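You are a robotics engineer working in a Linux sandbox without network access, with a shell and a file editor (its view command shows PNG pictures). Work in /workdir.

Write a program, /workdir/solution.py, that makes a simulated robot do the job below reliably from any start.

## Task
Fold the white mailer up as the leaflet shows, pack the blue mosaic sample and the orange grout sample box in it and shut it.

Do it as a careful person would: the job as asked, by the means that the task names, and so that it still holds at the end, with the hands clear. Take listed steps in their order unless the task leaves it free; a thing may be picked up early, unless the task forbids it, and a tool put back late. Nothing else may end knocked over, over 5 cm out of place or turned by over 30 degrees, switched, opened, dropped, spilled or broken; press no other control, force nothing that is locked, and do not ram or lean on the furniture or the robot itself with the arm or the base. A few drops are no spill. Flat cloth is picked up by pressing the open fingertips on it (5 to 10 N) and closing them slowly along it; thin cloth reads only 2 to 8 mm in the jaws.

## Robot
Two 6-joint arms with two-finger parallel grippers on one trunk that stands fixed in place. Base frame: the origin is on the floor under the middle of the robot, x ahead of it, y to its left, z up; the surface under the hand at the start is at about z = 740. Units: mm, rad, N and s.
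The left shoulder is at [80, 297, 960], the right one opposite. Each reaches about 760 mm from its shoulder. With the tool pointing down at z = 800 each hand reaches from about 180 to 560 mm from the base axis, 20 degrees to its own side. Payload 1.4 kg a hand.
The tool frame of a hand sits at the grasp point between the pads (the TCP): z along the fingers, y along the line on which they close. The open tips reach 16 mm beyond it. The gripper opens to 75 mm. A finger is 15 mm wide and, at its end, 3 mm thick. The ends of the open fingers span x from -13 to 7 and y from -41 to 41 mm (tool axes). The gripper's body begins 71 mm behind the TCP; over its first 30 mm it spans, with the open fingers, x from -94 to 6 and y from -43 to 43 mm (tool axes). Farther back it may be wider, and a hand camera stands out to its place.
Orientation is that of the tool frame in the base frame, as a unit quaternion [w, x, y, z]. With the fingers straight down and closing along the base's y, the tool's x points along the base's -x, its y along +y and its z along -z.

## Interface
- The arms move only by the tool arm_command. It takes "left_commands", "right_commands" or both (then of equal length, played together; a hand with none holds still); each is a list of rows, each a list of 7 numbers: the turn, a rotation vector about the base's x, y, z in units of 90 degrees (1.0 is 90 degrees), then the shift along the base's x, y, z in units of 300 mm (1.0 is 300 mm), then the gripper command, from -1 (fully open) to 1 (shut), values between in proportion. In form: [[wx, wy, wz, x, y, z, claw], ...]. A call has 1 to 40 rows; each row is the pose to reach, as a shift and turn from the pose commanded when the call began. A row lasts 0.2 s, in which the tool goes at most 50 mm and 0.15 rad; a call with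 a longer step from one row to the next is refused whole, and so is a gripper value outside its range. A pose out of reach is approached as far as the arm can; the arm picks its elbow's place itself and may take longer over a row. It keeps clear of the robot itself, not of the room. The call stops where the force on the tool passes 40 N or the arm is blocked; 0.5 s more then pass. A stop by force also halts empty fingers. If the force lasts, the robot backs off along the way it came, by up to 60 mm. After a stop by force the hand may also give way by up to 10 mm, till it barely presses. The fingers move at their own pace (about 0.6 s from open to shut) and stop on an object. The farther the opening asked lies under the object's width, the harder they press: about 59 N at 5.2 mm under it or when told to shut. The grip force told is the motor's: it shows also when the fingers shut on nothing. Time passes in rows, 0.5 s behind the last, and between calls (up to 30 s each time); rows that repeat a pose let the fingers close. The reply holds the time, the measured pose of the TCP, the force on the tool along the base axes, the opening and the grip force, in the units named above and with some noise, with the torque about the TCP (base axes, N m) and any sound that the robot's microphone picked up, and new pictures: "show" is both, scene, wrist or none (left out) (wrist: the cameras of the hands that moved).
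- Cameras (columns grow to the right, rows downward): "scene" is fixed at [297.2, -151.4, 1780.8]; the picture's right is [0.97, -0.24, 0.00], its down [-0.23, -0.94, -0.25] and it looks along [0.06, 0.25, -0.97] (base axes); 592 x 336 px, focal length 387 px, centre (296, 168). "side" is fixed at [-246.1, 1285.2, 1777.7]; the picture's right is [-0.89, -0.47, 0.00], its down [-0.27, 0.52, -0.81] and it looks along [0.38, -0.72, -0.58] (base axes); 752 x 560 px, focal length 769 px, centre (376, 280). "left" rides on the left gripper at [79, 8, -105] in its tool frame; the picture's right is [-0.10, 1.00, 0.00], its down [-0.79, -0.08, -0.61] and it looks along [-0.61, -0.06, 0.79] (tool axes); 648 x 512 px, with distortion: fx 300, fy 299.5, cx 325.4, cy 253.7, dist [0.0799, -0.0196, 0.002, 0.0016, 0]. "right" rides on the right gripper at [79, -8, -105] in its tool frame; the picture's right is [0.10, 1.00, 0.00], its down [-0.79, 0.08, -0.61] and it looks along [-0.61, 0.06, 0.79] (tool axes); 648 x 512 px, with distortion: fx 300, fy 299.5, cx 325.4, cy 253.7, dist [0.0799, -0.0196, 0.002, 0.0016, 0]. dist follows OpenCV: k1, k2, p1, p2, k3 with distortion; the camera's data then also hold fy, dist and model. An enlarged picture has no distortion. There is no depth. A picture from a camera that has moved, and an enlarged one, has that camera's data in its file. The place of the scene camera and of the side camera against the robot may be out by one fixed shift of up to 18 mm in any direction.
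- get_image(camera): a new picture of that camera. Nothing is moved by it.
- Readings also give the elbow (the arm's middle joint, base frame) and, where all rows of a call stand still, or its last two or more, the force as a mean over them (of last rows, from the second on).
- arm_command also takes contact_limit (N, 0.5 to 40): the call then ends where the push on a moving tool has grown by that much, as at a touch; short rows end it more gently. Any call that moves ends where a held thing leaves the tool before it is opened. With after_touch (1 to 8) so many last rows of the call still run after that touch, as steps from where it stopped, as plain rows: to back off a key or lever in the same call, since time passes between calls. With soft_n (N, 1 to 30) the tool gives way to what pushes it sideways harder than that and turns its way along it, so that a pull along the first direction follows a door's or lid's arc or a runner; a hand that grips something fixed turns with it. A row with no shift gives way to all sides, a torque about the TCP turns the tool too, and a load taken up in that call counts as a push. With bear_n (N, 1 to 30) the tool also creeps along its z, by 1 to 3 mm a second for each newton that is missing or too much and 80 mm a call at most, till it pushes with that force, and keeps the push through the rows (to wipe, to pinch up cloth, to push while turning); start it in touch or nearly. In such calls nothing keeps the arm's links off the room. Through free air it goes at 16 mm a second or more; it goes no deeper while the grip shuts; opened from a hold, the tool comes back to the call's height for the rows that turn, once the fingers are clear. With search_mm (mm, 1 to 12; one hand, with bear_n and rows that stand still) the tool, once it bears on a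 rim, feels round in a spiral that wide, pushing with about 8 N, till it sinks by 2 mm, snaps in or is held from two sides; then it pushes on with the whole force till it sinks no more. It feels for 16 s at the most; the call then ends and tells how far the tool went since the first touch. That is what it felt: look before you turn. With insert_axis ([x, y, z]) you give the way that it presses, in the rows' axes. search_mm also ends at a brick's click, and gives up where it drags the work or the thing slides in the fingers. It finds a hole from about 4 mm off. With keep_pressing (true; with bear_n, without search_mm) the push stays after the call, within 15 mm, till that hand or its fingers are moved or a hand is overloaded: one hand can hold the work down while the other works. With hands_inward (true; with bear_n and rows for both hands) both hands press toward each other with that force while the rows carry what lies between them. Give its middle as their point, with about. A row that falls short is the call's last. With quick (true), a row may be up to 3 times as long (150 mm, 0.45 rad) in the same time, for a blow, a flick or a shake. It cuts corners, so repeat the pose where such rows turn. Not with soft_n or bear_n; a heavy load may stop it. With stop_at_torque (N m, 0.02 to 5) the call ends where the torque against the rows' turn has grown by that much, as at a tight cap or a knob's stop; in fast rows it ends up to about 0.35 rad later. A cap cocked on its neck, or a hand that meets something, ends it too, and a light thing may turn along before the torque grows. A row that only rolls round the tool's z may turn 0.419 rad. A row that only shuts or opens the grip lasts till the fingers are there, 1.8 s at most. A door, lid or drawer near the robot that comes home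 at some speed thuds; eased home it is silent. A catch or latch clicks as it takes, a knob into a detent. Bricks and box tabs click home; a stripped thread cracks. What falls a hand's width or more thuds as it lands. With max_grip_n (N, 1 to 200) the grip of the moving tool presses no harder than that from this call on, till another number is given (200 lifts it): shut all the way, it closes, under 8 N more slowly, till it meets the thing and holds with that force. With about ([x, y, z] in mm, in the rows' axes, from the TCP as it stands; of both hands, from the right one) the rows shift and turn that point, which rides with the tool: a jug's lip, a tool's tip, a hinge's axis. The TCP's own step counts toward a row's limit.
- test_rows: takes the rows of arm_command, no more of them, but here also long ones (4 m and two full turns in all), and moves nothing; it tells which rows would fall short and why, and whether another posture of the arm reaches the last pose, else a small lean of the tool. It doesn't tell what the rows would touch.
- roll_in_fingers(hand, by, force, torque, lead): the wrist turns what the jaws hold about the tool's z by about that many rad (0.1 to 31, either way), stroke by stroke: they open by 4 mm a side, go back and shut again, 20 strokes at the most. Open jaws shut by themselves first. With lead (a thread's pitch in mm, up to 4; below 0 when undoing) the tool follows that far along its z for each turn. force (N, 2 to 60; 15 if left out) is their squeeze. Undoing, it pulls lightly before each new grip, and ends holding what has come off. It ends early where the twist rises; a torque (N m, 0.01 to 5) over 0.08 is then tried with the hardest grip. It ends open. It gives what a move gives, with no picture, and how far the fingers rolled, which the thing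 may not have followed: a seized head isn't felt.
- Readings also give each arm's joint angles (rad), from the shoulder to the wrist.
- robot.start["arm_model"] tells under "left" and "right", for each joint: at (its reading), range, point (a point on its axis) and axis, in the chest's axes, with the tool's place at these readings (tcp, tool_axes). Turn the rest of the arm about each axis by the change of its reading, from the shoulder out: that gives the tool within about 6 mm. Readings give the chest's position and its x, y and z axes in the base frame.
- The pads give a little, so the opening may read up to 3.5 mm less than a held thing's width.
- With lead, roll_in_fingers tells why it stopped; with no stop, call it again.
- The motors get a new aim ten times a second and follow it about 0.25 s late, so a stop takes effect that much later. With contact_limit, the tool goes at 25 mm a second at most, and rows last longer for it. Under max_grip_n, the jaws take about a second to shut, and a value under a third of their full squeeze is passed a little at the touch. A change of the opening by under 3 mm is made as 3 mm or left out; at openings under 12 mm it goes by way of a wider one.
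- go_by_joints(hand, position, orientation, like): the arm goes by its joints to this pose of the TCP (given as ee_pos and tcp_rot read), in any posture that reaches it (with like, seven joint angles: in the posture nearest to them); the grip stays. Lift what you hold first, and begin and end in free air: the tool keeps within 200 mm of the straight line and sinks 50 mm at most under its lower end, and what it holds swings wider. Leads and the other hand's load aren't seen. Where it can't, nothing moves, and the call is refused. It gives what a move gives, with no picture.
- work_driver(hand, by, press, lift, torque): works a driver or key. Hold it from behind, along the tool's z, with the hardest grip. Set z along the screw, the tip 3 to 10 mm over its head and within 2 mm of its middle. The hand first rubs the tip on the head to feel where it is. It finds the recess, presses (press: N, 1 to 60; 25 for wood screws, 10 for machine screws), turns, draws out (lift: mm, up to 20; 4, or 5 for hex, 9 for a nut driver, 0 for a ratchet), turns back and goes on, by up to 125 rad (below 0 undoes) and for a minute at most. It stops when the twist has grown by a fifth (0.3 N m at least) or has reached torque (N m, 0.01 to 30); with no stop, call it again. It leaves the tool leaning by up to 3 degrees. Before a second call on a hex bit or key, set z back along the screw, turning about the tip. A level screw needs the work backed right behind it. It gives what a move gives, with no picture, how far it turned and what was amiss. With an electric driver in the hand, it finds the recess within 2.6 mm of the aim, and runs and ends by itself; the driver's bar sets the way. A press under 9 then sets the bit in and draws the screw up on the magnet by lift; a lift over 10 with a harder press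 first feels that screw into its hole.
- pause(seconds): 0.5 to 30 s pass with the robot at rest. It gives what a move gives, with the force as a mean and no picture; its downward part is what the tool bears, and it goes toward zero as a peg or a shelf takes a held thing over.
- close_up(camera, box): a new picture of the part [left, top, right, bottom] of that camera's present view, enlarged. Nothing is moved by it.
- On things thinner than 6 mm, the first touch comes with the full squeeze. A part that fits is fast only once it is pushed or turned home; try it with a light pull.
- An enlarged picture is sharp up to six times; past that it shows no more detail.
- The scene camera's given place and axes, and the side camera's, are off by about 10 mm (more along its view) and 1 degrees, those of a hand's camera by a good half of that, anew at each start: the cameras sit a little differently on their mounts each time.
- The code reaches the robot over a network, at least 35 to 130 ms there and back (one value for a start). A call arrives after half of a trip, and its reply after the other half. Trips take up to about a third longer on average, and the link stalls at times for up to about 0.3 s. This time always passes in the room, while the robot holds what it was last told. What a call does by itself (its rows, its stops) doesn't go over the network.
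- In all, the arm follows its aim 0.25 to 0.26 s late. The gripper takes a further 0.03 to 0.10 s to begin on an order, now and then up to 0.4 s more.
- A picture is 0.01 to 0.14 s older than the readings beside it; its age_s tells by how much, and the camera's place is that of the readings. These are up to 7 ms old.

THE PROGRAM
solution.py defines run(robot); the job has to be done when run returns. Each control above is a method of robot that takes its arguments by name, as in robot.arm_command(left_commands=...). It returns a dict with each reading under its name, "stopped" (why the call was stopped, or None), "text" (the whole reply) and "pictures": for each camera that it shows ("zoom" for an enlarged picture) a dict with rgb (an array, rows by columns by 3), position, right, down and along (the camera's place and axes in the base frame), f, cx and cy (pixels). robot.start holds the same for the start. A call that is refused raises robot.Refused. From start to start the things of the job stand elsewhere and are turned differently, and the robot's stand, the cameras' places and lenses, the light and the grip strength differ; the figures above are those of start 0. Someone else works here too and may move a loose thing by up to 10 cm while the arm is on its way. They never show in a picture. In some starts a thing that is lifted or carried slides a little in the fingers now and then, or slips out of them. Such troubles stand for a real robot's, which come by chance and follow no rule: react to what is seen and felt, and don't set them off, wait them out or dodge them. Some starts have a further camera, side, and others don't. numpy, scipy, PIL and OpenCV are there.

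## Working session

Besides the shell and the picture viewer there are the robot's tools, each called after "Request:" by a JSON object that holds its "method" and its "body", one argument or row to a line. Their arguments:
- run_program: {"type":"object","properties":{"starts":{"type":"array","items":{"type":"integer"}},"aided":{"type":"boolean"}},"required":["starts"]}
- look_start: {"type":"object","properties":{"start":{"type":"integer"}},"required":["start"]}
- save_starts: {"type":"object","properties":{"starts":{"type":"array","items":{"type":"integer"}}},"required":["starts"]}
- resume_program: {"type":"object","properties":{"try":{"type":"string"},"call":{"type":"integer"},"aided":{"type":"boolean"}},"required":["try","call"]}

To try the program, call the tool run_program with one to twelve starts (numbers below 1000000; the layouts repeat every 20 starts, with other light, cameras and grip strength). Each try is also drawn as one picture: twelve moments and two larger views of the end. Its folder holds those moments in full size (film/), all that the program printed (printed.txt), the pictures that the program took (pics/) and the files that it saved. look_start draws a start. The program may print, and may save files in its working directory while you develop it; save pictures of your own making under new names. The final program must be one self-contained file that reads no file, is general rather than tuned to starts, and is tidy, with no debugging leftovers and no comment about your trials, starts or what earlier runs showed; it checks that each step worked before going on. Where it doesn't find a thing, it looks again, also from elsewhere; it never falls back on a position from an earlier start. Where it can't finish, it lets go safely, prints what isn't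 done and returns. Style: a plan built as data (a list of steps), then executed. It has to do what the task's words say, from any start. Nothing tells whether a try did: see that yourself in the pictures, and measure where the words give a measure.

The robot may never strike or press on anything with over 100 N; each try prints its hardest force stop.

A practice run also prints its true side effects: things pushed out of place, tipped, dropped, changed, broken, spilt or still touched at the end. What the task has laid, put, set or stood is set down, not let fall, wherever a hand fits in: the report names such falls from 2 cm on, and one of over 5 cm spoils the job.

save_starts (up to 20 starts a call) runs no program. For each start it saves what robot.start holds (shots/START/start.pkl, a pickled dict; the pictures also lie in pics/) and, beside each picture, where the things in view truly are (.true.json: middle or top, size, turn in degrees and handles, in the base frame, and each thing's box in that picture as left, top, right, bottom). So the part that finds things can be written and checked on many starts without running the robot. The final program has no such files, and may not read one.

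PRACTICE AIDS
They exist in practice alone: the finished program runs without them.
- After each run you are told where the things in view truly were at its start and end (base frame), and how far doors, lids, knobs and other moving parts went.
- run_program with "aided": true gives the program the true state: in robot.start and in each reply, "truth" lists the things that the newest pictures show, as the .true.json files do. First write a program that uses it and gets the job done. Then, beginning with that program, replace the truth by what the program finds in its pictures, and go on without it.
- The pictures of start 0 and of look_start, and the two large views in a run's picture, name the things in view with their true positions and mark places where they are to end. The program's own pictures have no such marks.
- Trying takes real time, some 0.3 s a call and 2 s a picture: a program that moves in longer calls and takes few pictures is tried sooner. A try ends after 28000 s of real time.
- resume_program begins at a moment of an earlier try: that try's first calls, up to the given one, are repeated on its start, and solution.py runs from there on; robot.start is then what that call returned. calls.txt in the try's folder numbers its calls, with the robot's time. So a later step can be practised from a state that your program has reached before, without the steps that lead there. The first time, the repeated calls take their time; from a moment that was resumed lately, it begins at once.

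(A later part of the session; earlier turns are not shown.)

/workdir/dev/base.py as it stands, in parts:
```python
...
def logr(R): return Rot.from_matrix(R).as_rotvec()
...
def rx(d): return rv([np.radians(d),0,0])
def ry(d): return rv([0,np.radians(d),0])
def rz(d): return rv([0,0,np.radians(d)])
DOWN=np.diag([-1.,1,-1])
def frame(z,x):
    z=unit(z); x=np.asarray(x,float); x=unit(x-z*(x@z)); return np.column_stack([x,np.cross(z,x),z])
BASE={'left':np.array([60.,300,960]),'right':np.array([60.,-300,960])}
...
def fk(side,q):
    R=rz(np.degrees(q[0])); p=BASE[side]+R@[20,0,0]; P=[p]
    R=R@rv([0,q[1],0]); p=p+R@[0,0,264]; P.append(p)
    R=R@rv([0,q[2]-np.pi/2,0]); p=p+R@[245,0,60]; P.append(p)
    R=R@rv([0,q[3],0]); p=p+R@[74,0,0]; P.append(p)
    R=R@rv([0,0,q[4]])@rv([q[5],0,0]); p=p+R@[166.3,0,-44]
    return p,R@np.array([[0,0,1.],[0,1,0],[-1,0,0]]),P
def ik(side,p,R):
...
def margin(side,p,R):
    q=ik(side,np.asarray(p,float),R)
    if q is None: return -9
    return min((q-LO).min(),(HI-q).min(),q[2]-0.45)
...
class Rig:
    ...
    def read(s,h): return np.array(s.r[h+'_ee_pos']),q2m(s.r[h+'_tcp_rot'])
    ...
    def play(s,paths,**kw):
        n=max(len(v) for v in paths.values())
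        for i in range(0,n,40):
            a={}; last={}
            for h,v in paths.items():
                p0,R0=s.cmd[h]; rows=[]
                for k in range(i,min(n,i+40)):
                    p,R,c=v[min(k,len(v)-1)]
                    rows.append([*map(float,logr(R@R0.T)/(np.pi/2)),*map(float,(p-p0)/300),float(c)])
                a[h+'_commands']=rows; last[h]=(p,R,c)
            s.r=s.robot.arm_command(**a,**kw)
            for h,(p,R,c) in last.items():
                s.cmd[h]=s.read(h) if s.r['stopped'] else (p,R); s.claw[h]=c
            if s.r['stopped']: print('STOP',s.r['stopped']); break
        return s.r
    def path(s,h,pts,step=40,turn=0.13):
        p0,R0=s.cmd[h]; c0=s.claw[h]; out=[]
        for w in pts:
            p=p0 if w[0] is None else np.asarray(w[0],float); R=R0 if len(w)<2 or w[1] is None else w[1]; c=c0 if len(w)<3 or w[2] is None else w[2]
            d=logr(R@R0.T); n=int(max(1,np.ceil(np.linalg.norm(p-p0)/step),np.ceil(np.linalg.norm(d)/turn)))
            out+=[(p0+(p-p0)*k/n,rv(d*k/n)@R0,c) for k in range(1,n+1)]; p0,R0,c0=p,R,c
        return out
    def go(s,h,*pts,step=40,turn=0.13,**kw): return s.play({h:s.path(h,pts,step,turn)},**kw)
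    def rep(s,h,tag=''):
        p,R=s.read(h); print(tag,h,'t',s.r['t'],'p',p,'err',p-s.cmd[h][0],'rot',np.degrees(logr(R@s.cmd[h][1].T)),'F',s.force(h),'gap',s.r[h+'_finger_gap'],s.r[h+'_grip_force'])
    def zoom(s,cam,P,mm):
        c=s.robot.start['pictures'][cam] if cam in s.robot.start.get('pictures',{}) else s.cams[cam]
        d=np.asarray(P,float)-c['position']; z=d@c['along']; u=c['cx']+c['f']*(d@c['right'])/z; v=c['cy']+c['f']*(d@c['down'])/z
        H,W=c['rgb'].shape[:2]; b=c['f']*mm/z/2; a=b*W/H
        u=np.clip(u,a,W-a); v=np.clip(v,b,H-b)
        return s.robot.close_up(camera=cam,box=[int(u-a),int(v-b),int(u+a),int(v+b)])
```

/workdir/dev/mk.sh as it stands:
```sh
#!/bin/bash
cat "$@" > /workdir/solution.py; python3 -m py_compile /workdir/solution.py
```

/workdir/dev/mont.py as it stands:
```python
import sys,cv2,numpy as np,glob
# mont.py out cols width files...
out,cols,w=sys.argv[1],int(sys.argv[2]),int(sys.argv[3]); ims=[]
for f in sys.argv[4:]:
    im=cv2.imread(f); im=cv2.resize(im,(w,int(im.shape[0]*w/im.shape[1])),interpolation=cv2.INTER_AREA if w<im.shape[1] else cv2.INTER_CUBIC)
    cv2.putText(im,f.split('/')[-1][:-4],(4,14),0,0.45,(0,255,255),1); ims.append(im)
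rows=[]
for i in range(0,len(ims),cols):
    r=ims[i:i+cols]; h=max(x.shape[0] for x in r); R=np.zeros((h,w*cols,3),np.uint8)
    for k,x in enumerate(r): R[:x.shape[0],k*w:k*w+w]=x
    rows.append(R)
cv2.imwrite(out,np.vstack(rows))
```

View /tmp/a.png

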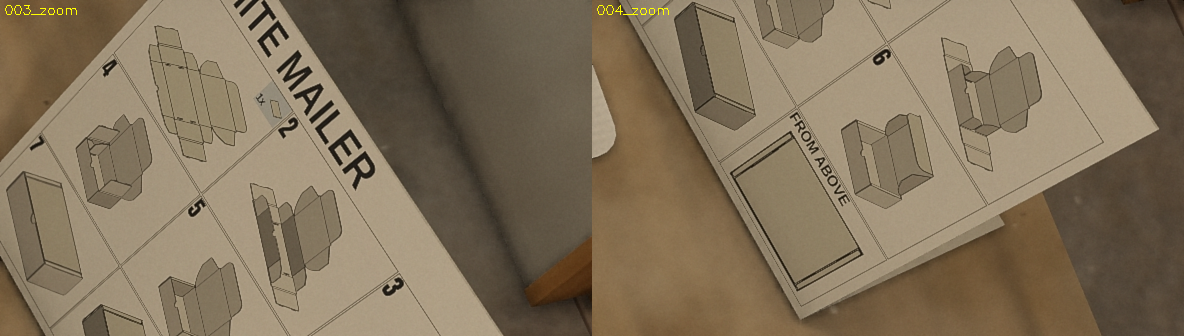

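View /tmp/b.png

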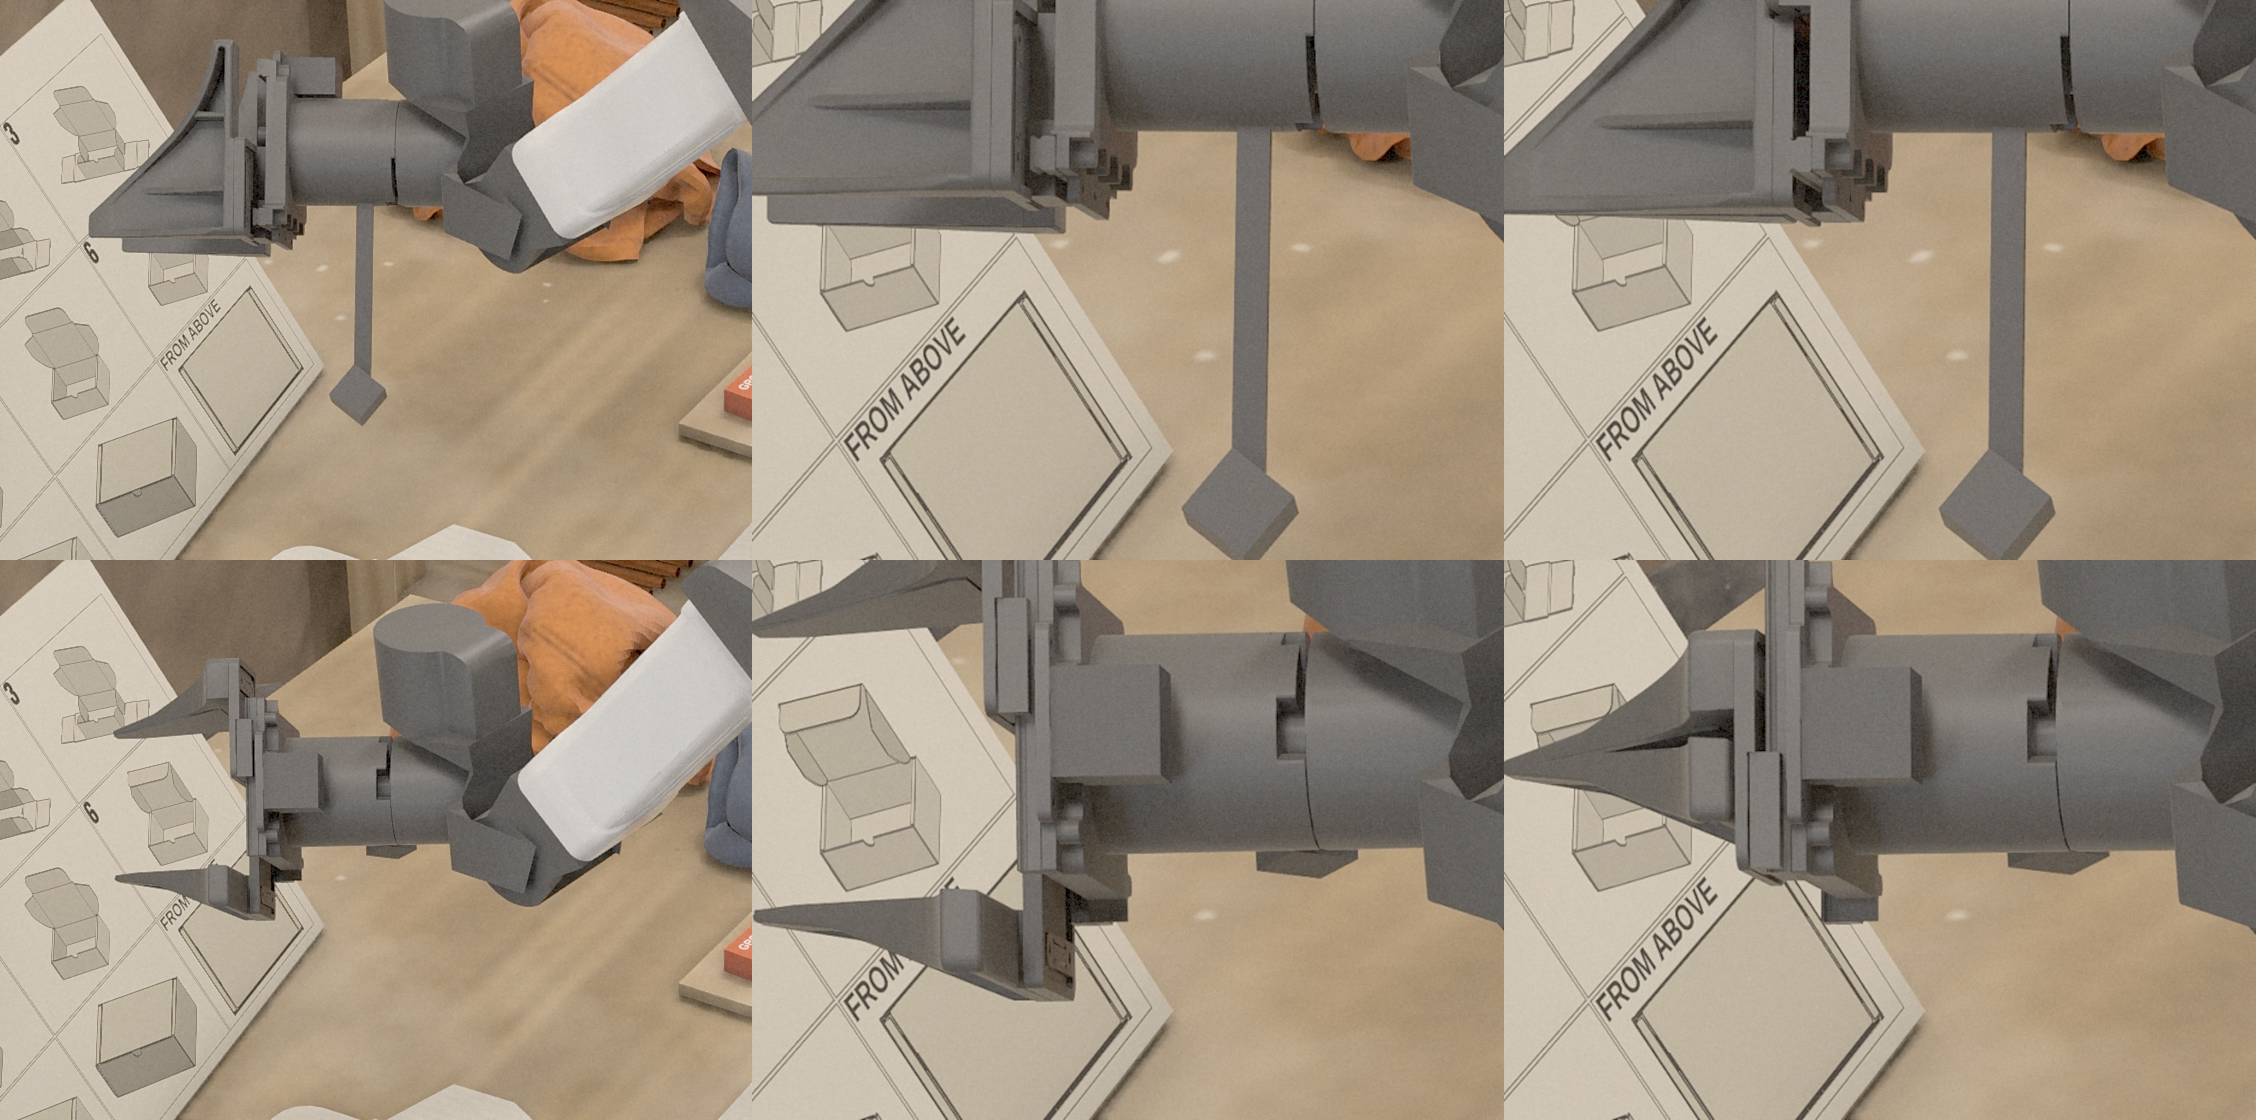

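```bash
cd /workdir/dev; python3 - <<'E'
from base import *
p='../runs/003_start0/pics/'
def cam(f):
    c=json.load(open(p+f+'.json')); c={k:(np.array(v) if isinstance(v,list) else v) for k,v in c.items()}; c['rgb']=cv2.imread(p+f+'.png'); return c
def proj(c,P):
    d=P-c['position']; z=d@c['along']; return np.stack([c['cx']+c['f']*(d@c['right'])/z,c['cy']+c['f']*(d@c['down'])/z],-1)
def rect(c,O,a,b,ra,rb,s):
    A,B=np.meshgrid(np.arange(ra[0],ra[1],1/s),np.arange(rb[0],rb[1],1/s)); uv=proj(c,O+A[...,None]*a+B[...,None]*b).astype(np.float32)-0.5
    im=cv2.remap(c['rgb'],uv[...,0],uv[...,1],cv2.INTER_CUBIC); return im
def grid(im,ra,rb,s,st):
    for x in range(ra[0],ra[1],st):
        cv2.line(im,(int((x-ra[0])*s),0),(int((x-ra[0])*s),im.shape[0]),(0,0,255) if x==0 else (0,200,0),1); cv2.putText(im,str(x),(int((x-ra[0])*s)+2,12),0,0.4,(255,0,0),1)
    for y in range(rb[0],rb[1],st):
        cv2.line(im,(0,int((y-rb[0])*s)),(im.shape[1],int((y-rb[0])*s)),(0,0,255) if y==0 else (0,200,0),1); cv2.putText(im,str(y),(2,int((y-rb[0])*s)+12),0,0.4,(255,0,0),1)
    return im
c=cam('008_zoom'); R=frame(-c['right'],c['down']); O=np.array([607.9,285.6,1035.6])-40*c['along']
a=grid((255*(rect(c,O,R[:,2],R[:,0],(-240,40),(-120,120),3)/255.)**.55).astype(np.uint8),(-240,40),(-120,120),3,20)
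c=cam('014_zoom'); R=frame(-c['right'],c['along']); O=np.array([609.9,282.4,1026.1])
b=grid((255*(rect(c,O,R[:,2],R[:,1],(-240,40),(-120,120),3)/255.)**.55).astype(np.uint8),(-240,40),(-120,120),3,20)
cv2.imwrite('/tmp/a.png',np.hstack([a,b]))
c=cam('002_zoom'); R=rz(2)
a=rect(c,np.array([315,242,743.]),R[:,0],-R[:,1],(-160,340),(-260,260),2); cv2.imwrite('/tmp/b.png',a)
E
```

```text
(no output)
```

View /tmp/a.png

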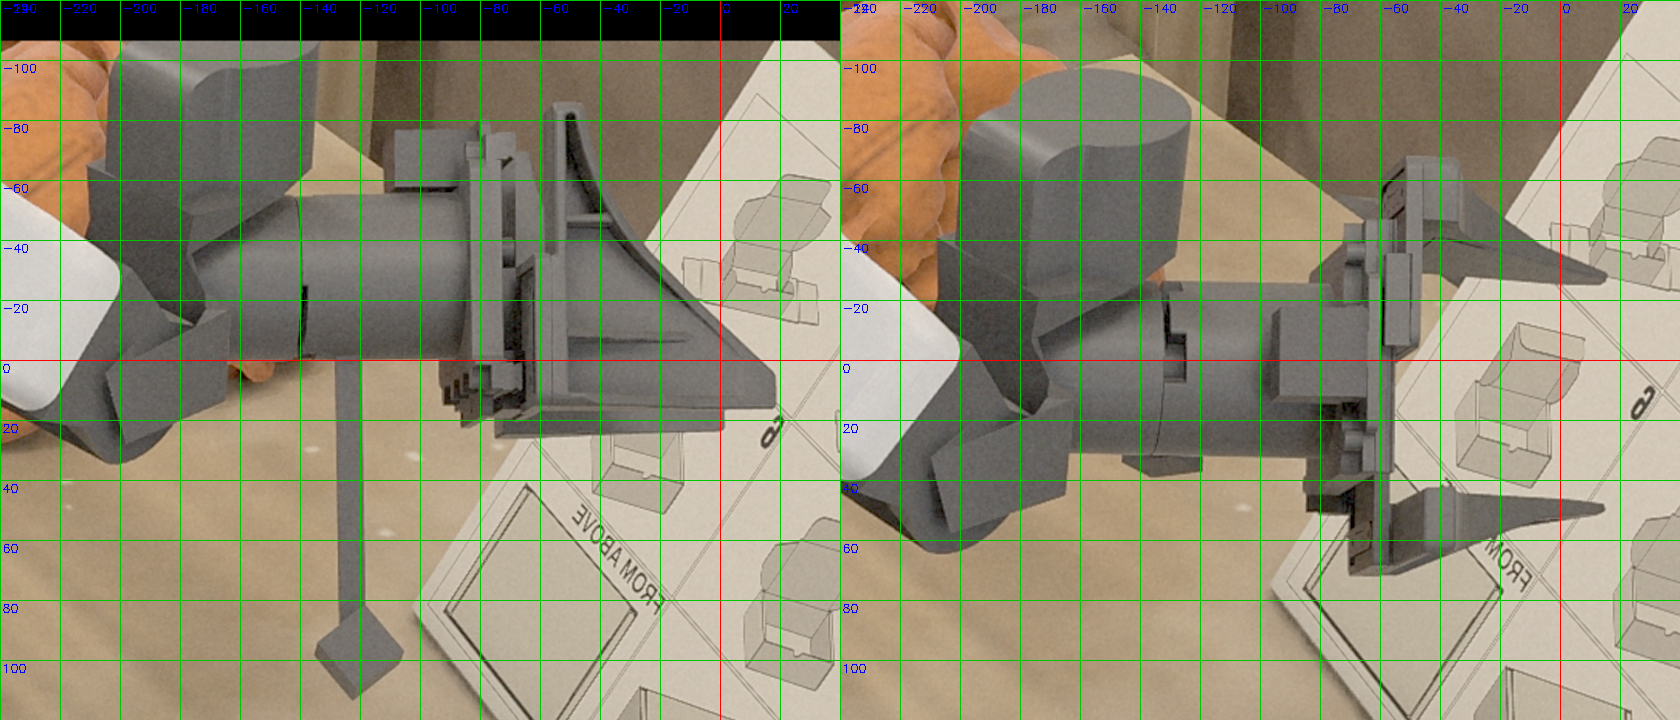

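View /tmp/b.png

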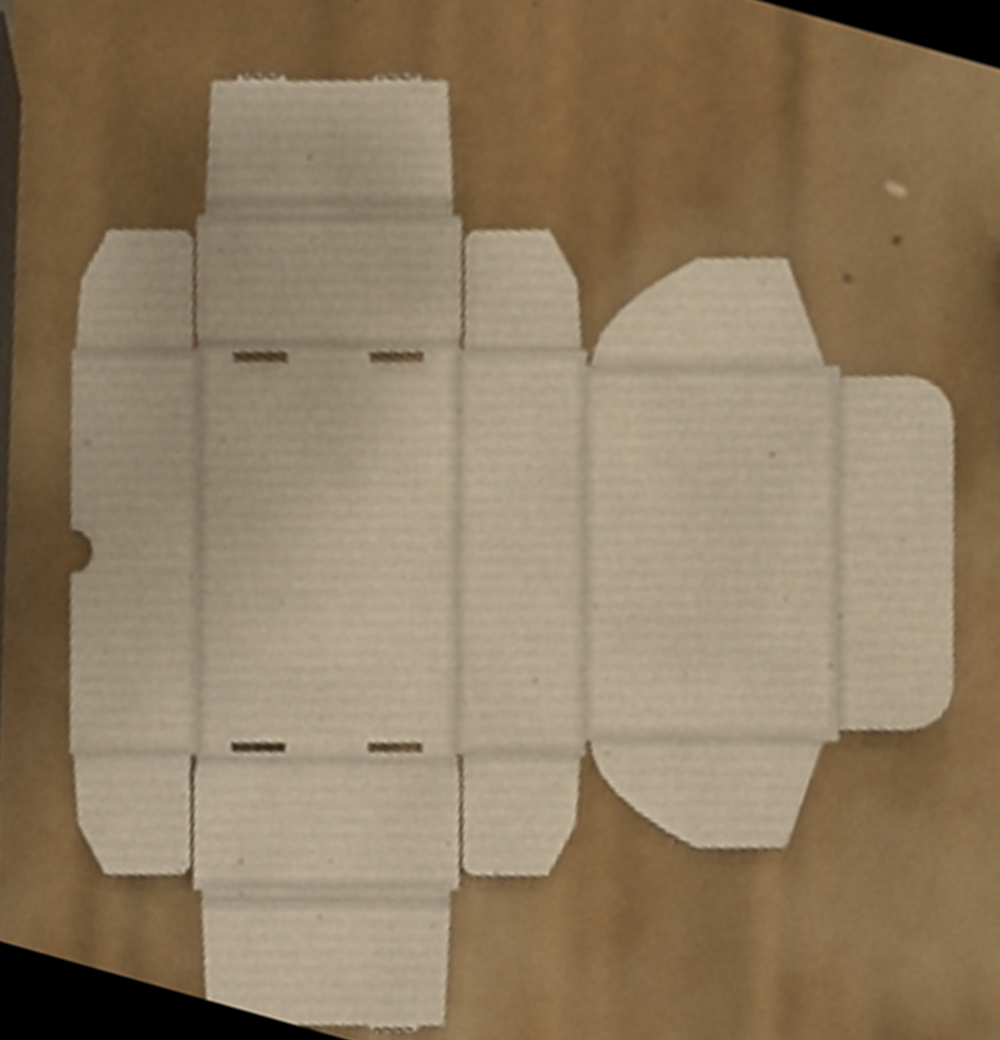

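```bash
cd /workdir/dev
python3 - <<'E'
import re
s=open('base.py').read()
s=s.replace("""            for h,(p,R,c) in last.items():
                s.cmd[h]=s.read(h) if s.r['stopped'] else (p,R); s.claw[h]=c
            if s.r['stopped']: print('STOP',s.r['stopped']); break
""","""            odd=[l for l in s.r['text'].split('\\n') if not l.startswith(('left_','right_','t:','chest','left joints','right joints'))]
            if odd: print('TEXT',odd)
            for h,(p,R,c) in last.items():
                s.cmd[h]=s.read(h) if s.r['stopped'] else (p,R); s.claw[h]=c
            if s.r['stopped']: print('STOP',s.r['stopped']); break
""")
s=s.replace("""                    p,R,c=v[min(k,len(v)-1)]
""","""                    p,R,c=v[min(k,len(v)-1)]
                    if margin(h,p,R)<0.0: print('UNREACH',h,p,ik(h,p,R)); raise SystemExit
""")
s+='''
def ang(r,tag=''):
    T={t['name']:t for t in r.get('truth',[])}
    m=T.get('white mailer'); o=[]
    for n,t in T.items():
        if 'now' in t: o.append(''.join(w[0] for w in n.split()[2:]).upper()+'=%.0f'%t['now'])
    print(tag,'t',r['t'] if 't' in r else '',(m['centre'],m['yaw'],m['tilt']) if m else None,' '.join(sorted(o)))
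def boxframe(r):
    T={t['name']:t for t in r['truth']}; m=T['white mailer']
    return np.array([m['centre'][0],m['centre'][1],740.]),rz(m['yaw']+90)
'''
open('base.py','w').write(s)
E
cat > e2.py <<'E'
def run(robot):
    g=Rig(robot); g.cams=robot.start['pictures']; O,B=boxframe(robot.start)
    def tp(P,R): 
        R=B@R; return O+B@np.array(P,float)-16*R[:,2],R
    RR=frame([0.2,0.55,-1],[-0.3,-1,0])
    RL=frame([0.15,-0.3,-1],[0,1,0])
    g.play({'left':g.path('left',[(*tp([-140,55,120],RL),1)]),'right':g.path('right',[(*tp([0,-150,160],RR),1),(*tp([0,-60,60],RR),1)])})
    g.go('right',tp([0,-60,25],RR)); g.rep('right')
    g.go('right',tp([0,-60,-25],RR),step=5,contact_limit=6); g.rep('right','touch')
    p,R=g.cmd['right']; g.go('right',(p-[0,0,5],R)); g.rep('right','press')
    p,R=g.cmd['right']; g.go('right',(p-[0,0,5],R)); g.rep('right','press')
    g.go('left',tp([-140,55,25],RL),show='wrist'); g.rep('left')
    g.go('left',tp([-140,55,-25],RL),step=5,contact_limit=4); g.rep('left','touch')
    p,R=g.cmd['left']; print('rel',B.T@(p+16*R[:,2]-O))
    for k in range(5):
        p=p+B@[4,0,0]; g.go('left',(p,R),step=2); g.rep('left','push')
    ang(g.zoom('side',O+[-50,0,30],260))
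    c=p+B@[57,0,0]
    for a in range(10,140,10):
        g.go('left',(c+B@[-57*np.cos(np.radians(a)),0,57*np.sin(np.radians(a))],R),step=3); g.rep('left','arc%d'%a)
        if a in (10,30,60,90,130): ang(g.zoom('side',O+[-50,0,30],260))
    p,R=g.cmd['left']; g.go('left',(p+[-50,0,60],R))
    ang(g.zoom('side',O+[-50,0,30],260)); robot.pause(seconds=10); ang(g.zoom('side',O+[-50,0,30],260))
E
./mk.sh base.py e2.py
```

```text
(no output)
```

Request:
{"method": "run_program", "body": {
  "starts": [3],
  "aided": true
}}

```text
start 3: the program ran to its end; ended at 47 s after 35 calls; force stops 0; side effects: sample mailer is still touched; picture: runs/004_start3/film.png
truly, at the start (base frame, mm): white mailer middle [397.0, 145.0, 741.0], turned -91.0 degrees; blue mosaic sample middle [439.0, -185.0, 760.0], turned -83.0 degrees; white mailer inside top [401.0, 145.0, 743.0], turned -91.0 degrees; orange grout sample box middle [528.0, -176.0, 761.0], turned -88.0 degrees; white mailer front wall middle [302.0, 147.0, 741.0], turned to 0.0 degrees (shut 90.0, open 0.0); white mailer left front ear middle [305.0, 275.0, 741.0], turned to -0.0 degrees (shut 90.0, open 0.0); white mailer left outer wall middle [400.0, 280.0, 741.0], turned to 0.0 degrees (shut 90.0, open 0.0); white mailer left wall top middle [400.0, 314.0, 741.0], turned to 0.0 degrees (shut 90.0, open 0.0); white mailer back wall middle [493.0, 143.0, 741.0], turned to -0.0 degrees (shut 90.0, open 0.0); white mailer left back ear middle [494.0, 271.0, 741.0], turned to 0.0 degrees (shut 90.0, open 0.0); white mailer right front ear middle [300.0, 18.0, 741.0], turned to -0.0 degrees (shut 90.0, open 0.0); white mailer left inner wall middle [401.0, 349.0, 741.0], turned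 to 0.0 degrees (shut 90.0, open 0.0); white mailer right outer wall middle [394.0, 10.0, 741.0], turned to 0.0 degrees (shut 90.0, open 0.0); blue work shorts middle [514.0, -368.0, 772.0], its own corners (two of the hem, then the upper outer ends) [[554.0, -320.0, 741.0], [444.0, -340.0, 741.0], [427.0, -317.0, 766.0], [557.0, -277.0, 745.0]], the middle of its top edge [429.0, -360.0, 785.0], 20% lying open; white mailer right wall top middle [393.0, -25.0, 741.0], turned to 0.0 degrees (shut 90.0, open 0.0); white mailer right back ear middle [489.0, 14.0, 741.0], turned to 0.0 degrees (shut 90.0, open 0.0)
truly, at the end (base frame, mm): white mailer middle [399.0, 147.0, 741.0], turned -91.0 degrees; blue mosaic sample middle [439.0, -185.0, 760.0], turned -83.0 degrees; white mailer inside top [403.0, 147.0, 743.0], turned -91.0 degrees; orange grout sample box middle [528.0, -176.0, 761.0], turned -88.0 degrees; white mailer right outer wall middle [396.0, 12.0, 741.0], turned to -0.0 degrees (shut 90.0, open 0.0); white mailer front wall middle [304.0, 149.0, 742.0], turned to 0.0 degrees (shut 90.0, open 0.0); white mailer right wall top middle [396.0, -23.0, 741.0], turned to -0.0 degrees (shut 90.0, open 0.0); white mailer back wall middle [495.0, 145.0, 741.0], turned to -0.0 degrees (shut 90.0, open 0.0); white mailer right front ear middle [302.0, 21.0, 742.0], turned to -0.0 degrees (shut 90.0, open 0.0); white mailer right back ear middle [491.0, 17.0, 742.0], turned to 0.0 degrees (shut 90.0, open 0.0); white mailer left front ear middle [308.0, 278.0, 742.0], turned to 0.0 degrees (shut 90.0, open 0.0); white mailer right inner wall middle [395.0, -57.0, 741.0], turned to 0.0 degrees (shut 90.0, open 0.0); white mailer left outer wall middle [402.0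, 282.0, 741.0], turned to -0.0 degrees (shut 90.0, open 0.0); white mailer left wall top middle [403.0, 317.0, 741.0], turned to -0.0 degrees (shut 90.0, open 0.0); white mailer lid middle [589.0, 143.0, 741.0], turned to 0.0 degrees (shut 90.0, open 0.0); white mailer right lid wing middle [587.0, 28.0, 742.0], turned to 0.0 degrees (shut 90.0, open 0.0)
truly, parts that move: white mailer front wall turns from 90 (shut) to 0 (open) degrees: 0 at the start, 0 to 0 on the way, 0 at the end; white mailer left front ear turns from 90 (shut) to 0 (open) degrees: -0 at the start, -0 to -0 on the way, 0 at the end; white mailer left outer wall turns from 90 (shut) to 0 (open) degrees: 0 at the start, 0 to 0 on the way, -0 at the end; white mailer left wall top turns from 90 (shut) to 0 (open) degrees: 0 at the start, 0 to 0 on the way, -0 at the end; white mailer back wall turns from 90 (shut) to 0 (open) degrees: -0 at the start, -0 to -0 on the way, -0 at the end; white mailer left back ear turns from 90 (shut) to 0 (open) degrees: 0 at the start, 0 to 0 on the way, 0 at the end; white mailer right front ear turns from 90 (shut) to 0 (open) degrees: -0 at the start, -0 to -0 on the way, -0 at the end; white mailer left inner wall turns from 90 (shut) to 0 (open) degrees: 0 at the start, 0 to 0 on the way, 0 at the end
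F [-4.6 -0.1  5. ] gap 0.0 46.0
push left t 17.0 p [262.4 208.1 758.5] err [-16.9   1.6  -0.2] rot [-0.2  2.9  0.2] F [-4.3 -0.5  7.1] gap 0.0 45.4
 t  ([399.0, 147.0, 741.0], -91.0, 0) BW=-0 FW=0 L=0 LFE=0 LOW=0 LWT=-0 RBE=0 RFE=0 RIW=-0 RLW=0 ROW=0 RWT=-0
arc10 left t 18.5 p [272.9 206.9 764.3] err [-7.3  0.5 -4.3] rot [-0.1  1.1 -0.1] F [-0.2 -0.9 -1.7] gap 0.0 45.2
 t  ([399.0, 147.0, 741.0], -91.0, 0) BW=-0 FW=0 L=0 LFE=0 LIW=-0 LOW=0 LWT=-0 RBE=0 RFE=0 RIW=-0 ROW=0 RWT=-0
arc20 left t 19.9 p [276.  207.1 774.3] err [-6.7  0.7 -3.9] rot [-0.1  1.  -0.2] F [-0.5 -0.6 -1.8] gap 0.0 45.5
arc30 left t 21.3 p [280.2 206.8 783.6] err [-6.7  0.5 -3.6] rot [ 0.   1.1 -0.1] F [-0.1  0.9  0.2] gap 0.0 45.1
 t  ([399.0, 147.0, 741.0], -91.0, 0) BW=-0 FW=0 L=0 LFE=0 LIW=-0 LOW=0 LWT=-0 RBE=0 RFE=0 RIW=-0 ROW=0 RWT=-0
arc40 left t 22.8 p [285.9 207.1 791.5] err [-6.7  0.9 -3.8] rot [ 0.   1.  -0.1] F [ 0.4 -0.1 -1.8] gap 0.0 44.9
arc50 left t 24.2 p [292.9 207.8 798.3] err [-6.8  1.7 -4.1] rot [ 0.3  1.1 -0. ] F [ 1.2 -1.4 -2.5] gap 0.0 45.1
arc60 left t 25.6 p [302.8 207.1 805.6] err [-5.   1.1 -2.5] rot [0.2 0.5 0. ] F [-1.7 -0.1 -0.7] gap 0.0 45.2
 t  ([399.0, 147.0, 741.0], -91.0, 0) BW=-0 FW=0 L=0 LFE=0 LIW=-0 LOW=0 LWT=-0 RBE=0 RFE=0 RIW=-0 ROW=0 RWT=-0
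arc70 left t 27.0 p [311.9 207.6 811.9] err [-4.9  1.8 -0.4] rot [0.2 0.1 0. ] F [-2.3 -0.4  0.2] gap 0.0 45.1
arc80 left t 28.4 p [321.8 206.8 813.8] err [-4.6  1.2 -1. ] rot [0.3 0.  0.1] F [-1.9 -0.4  0. ] gap 0.0 45.3
arc90 left t 29.8 p [331.6 207.8 814.7] err [-4.7  2.3 -1. ] rot [0.3 0.  0.2] F [-2.5  0.2  0.8] gap 0.0 45.4
 t  ([399.0, 147.0, 741.0], -91.0, 0) BW=-0 FW=0 LBE=0 LFE=0 LIW=0 LOW=-0 LWT=-0 RBE=0 RFE=0 RIW=-0 ROW=0 RWT=-0
arc100 left t 31.2 p [341.9 207.3 814.2] err [-4.3  2.  -0.6] rot [0.2 0.1 0.1] F [-3.7  1.5 -0.2] gap 0.0 45.2
arc110 left t 32.6 p [352.  206.9 812.4] err [-3.8  1.8  0.1] rot [0.3 0.  0.1] F [-3.  -0.2  0.6] gap 0.0 45.2
arc120 left t 34.0 p [358.5 206.9 807.9] err [-6.3  1.9 -0.2] rot [0.5 0.3 0.2] F [-2.4  0.   0.3] gap 0.0 45.1
arc130 left t 35.4 p [366.  207.  802.9] err [-6.9  2.2  0.5] rot [0.5 0.7 0.2] F [-2.9 -0.4 -0.1] gap 0.0 45.3
 t  ([399.0, 147.0, 741.0], -91.0, 0) BW=-0 FW=0 LBE=0 LFE=0 LIW=0 LOW=-0 LWT=-0 RBE=0 RFE=0 RIW=0 ROW=0 RWT=-0
 t  ([399.0, 147.0, 741.0], -91.0, 0) BW=-0 FW=0 L=0 LFE=0 LOW=-0 LWT=-0 RBE=0 RFE=0 RIW=0 RLW=0 ROW=0 RWT=-0
 t  ([399.0, 147.0, 741.0], -91.0, 0) BW=-0 FW=0 L=0 LFE=0 LOW=-0 LWT=-0 RBE=0 RFE=-0 RIW=0 RLW=0 ROW=-0 RWT=-0
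```

```bash
cd /workdir/runs/004_start3; head -18 printed.txt; ls pics | grep png | tr '\n' ' '; cd pics; python3 ../../../dev/mont.py /tmp/a.png 2 700 0*left.png 015_zoom.png 017_zoom.png; 
```

```text
 right t 4.8 p [398.4  80.2 788.3] err [5.3 2.7 9.5] rot [ 0.7 -0.5 -0. ] F [1.5 1.4 1.3] gap 0.0 42.0
TEXT ["stopped in row 10 (right hand): the force on the tool changed by as much as was asked; the commanded pose now lies on the row's line, as far along as the tool got"]
STOP stopped in row 10 (right hand): the force on the tool changed by as much as was asked; the commanded pose now lies on the row's line, as far along as the tool got
touch right t 7.4 p [399.4  82.5 757.1] err [0. 0. 0.] rot [0. 0. 0.] F [0.2 0.4 0. ] gap 0.0 42.3
press right t 8.2 p [399.5  82.5 756.8] err [0.1 0.  4.7] rot [0. 0. 0.] F [-1.5 -1.2  1.2] gap 0.0 41.6
press right t 8.9 p [400.4  83.7 756.6] err [1.  1.2 9.5] rot [ 0.3 -0.4 -0.1] F [-0.1 -0.5  1.3] gap 0.0 42.2
 left t 10.1 p [259.9 206.6 785.1] err [ 4.1 -0.4  4.9] rot [ 0.3 -0.4  0.5] F [ 0.4 -1.1  2.4] gap 0.0 45.1
TEXT ["stopped in row 7 (left hand): the force on the tool changed by as much as was asked; the commanded pose now lies on the row's line, as far along as the tool got"]
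STOP stopped in row 7 (left hand): the force on the tool changed by as much as was asked; the commanded pose now lies on the row's line, as far along as the tool got
touch left t 12.1 p [259.3 206.8 758.7] err [0. 0. 0.] rot [0. 0. 0.] F [ 0.6 -0.5  2.6] gap 0.0 44.7
rel [-136.4   54.9    3.5]
push left t 13.1 p [259.4 206.9 758.6] err [-3.9  0.2 -0.1] rot [0. 0. 0.] F [-2.7  0.2  2.4] gap 0.0 45.9
push left t 14.1 p [259.9 207.3 758.7] err [-7.4  0.6  0. ] rot [-0.3  0.8 -0.1] F [-3.8  0.2  4.3] gap 0.0 45.1
push left t 15.1 p [261.7 207.4 758.5] err [-9.6  0.8 -0.2] rot [-0.1  1.4  0. ] F [-2.5 -0.1  3.2] gap 0.0 44.8
push left t 16.0 p [262.2 207.8 758.4] err [-13.1   1.3  -0.3] rot [-0.1  2.2  0.2] F [-4.6 -0.1  5. ] gap 0.0 46.0
push left t 17.0 p [262.4 208.1 758.5] err [-16.9   1.6  -0.2] rot [-0.2  2.9  0.2] F [-4.3 -0.5  7.1] gap 0.0 45.4
 t  ([399.0, 147.0, 741.0], -91.0, 0) BW=-0 FW=0 L=0 LFE=0 LOW=0 LWT=-0 RBE=0 RFE=0 RIW=-0 RLW=0 ROW=0 RWT=-0
arc10 left t 18.5 p [272.9 206.9 764.3] err [-7.3  0.5 -4.3] rot [-0.1  1.1 -0.1] F [-0.2 -0.9 -1.7] gap 0.0 45.2
000_left.png 000_right.png 000_scene.png 000_side.png 007_left.png 015_zoom.png 018_zoom.png 021_zoom.png 026_zoom.png 031_zoom.png 037_zoom.png 039_zoom.png 042_zoom.png [ WARN:0@0.059] global loadsave.cpp:275 findDecoder imread_('017_zoom.png'): can't open/read file: check file path/integrity
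Traceback (most recent call last):
  File "/workdir/runs/004_start3/pics/../../../dev/mont.py", line 5, in <module>
    im=cv2.imread(f); im=cv2.resize(im,(w,int(im.shape[0]*w/im.shape[1])),interpolation=cv2.INTER_AREA if w<im.shape[1] else cv2.INTER_CUBIC)
                                              ^^^^^^^^
AttributeError: 'NoneType' object has no attribute 'shape'
```

View /tmp/a.png

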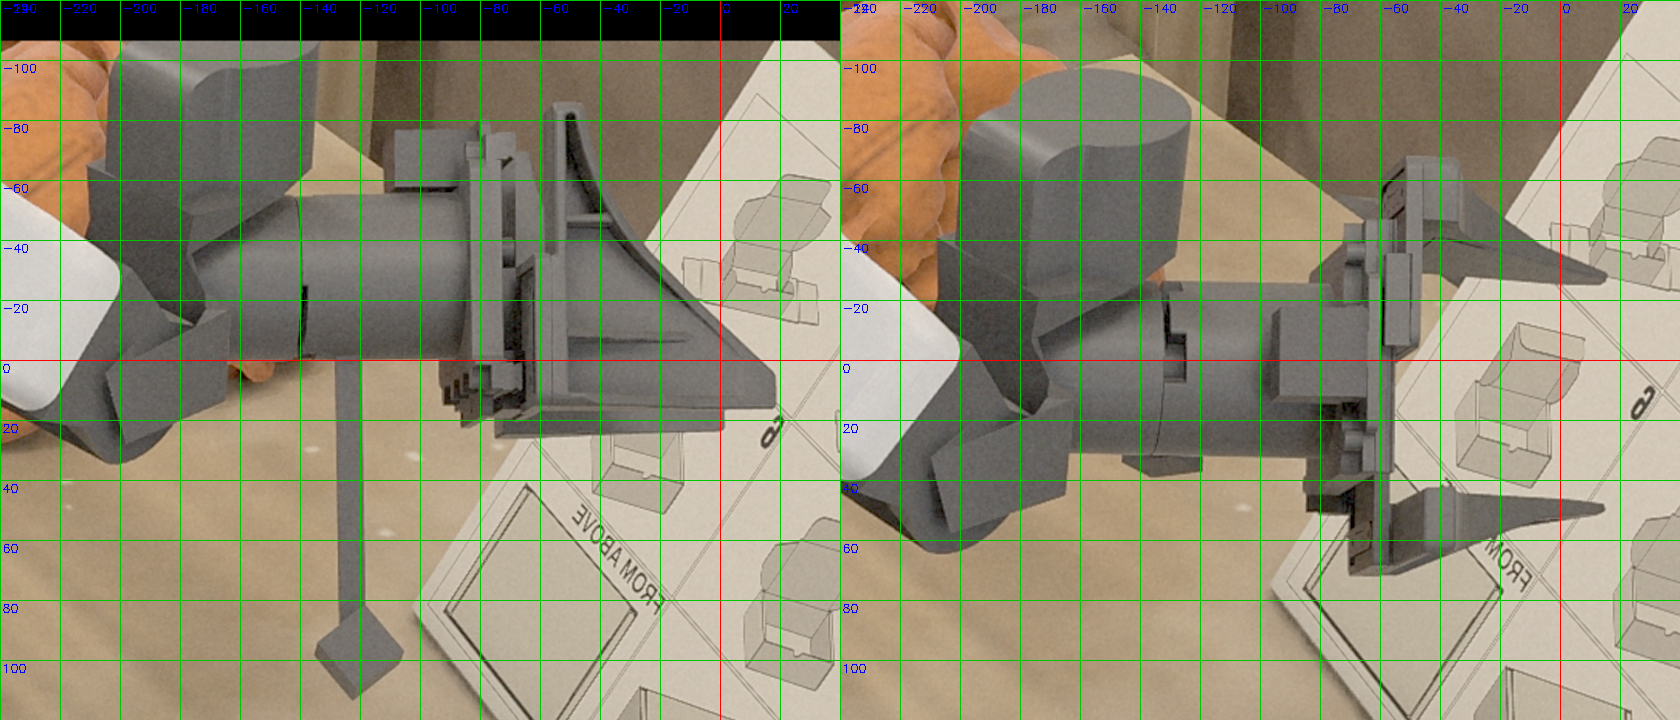

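```bash
cd /workdir/runs/004_start3/pics; python3 ../../../dev/mont.py /tmp/a.png 2 700 0*7_left.png 015_zoom.png; 
```

```text
(no output)
```

View /tmp/a.png

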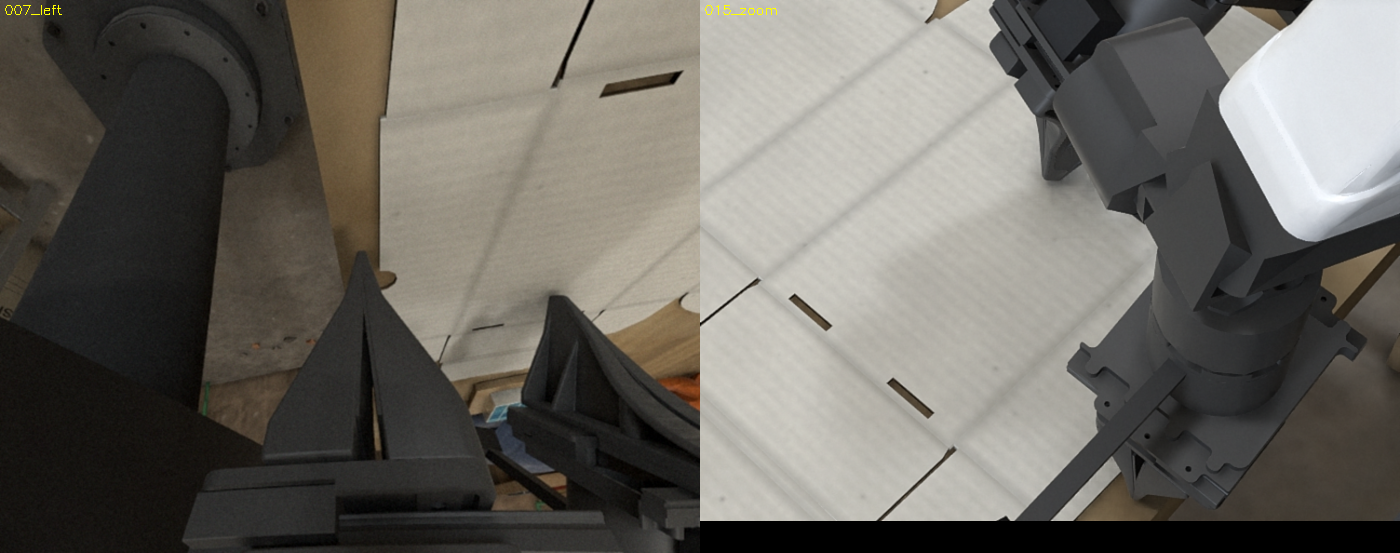

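```bash
cd /workdir/dev; cat >> base.py <<'E'
def jpath(g,h,qs,c=None,step=45,turn=0.14):
    q0=ik(h,*g.cmd[h]); out=[]; c=g.claw[h] if c is None else c
    for q in qs:
        n=1
        while True:
            P=[fk(h,q0+(q-q0)*k/n)[:2] for k in range(n+1)]
            if all(np.linalg.norm(a[0]-b[0])<step and np.linalg.norm(logr(b[1]@a[1].T))<turn for a,b in zip(P,P[1:])): break
            n+=1
        out+=[(p,R,c) for p,R in P[1:]]; q0=q
    return out
E
cat > e3.py <<'E'
def run(robot):
    g=Rig(robot); O,B=boxframe(robot.start); rng=np.random.default_rng(1); log=[]
    park={'left':np.array([0.7,0,1.6,1.3,0,0]),'right':np.array([-0.7,0,1.6,1.3,0,0])}
    def rec(h,kind): 
        r=dict(g.r); log.append(dict(h=h,kind=kind,cmd=g.cmd[h],r=r))
    for h,o in (('left','right'),('right','left')):
        g.play({o:jpath(g,o,[park[o]],-1)})
        n=0
        while n<22:
            p=O+B@[rng.uniform(-90,90),rng.uniform(-130,130),0]; p[2]=rng.uniform(810,900)
            az=np.arctan2(*(p-BASE[h])[1::-1])
            R=rz(np.degrees(az))@ry(rng.uniform(-40,25))@rx(rng.uniform(-35,35))@rz(rng.uniform(-100,100))@DOWN
            if margin(h,p,R)<0.12: continue
            cam=p+R@[79,0,-105]; al=R@[-0.61,0,0.79]
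            if al[2]>-0.55: continue
            hit=B.T@(cam+al*(740-cam[2])/al[2]-O)
            if abs(hit[1])>170 or not -110<hit[0]<230: continue
            q=ik(h,p,R); pa=jpath(g,h,[q])
            if min(x[0][2] for x in pa)<800 or max(x[0][0] for x in pa)>600: continue
            g.play({h:pa},show='wrist'); rec(h,'pic'); n+=1
            if n%4==0:
                g.r=robot.pause(seconds=2); rec(h,'pause')
                for d in (0.005,0.01,0.02,0.04,0.06,0.05,0.04,0.02,0.0,-0.03):
                    qq=q+d*np.array([.5,-.5,.5,1,1,1]); g.play({h:[(*fk(h,qq)[:2],-1)]*3}); rec(h,'step')
        g.play({h:jpath(g,h,[park[h]],-1)})
    pickle.dump(dict(log=log,start=robot.start),open('log.pkl','wb'))
E
./mk.sh base.py e3.py
```

```text
(no output)
```

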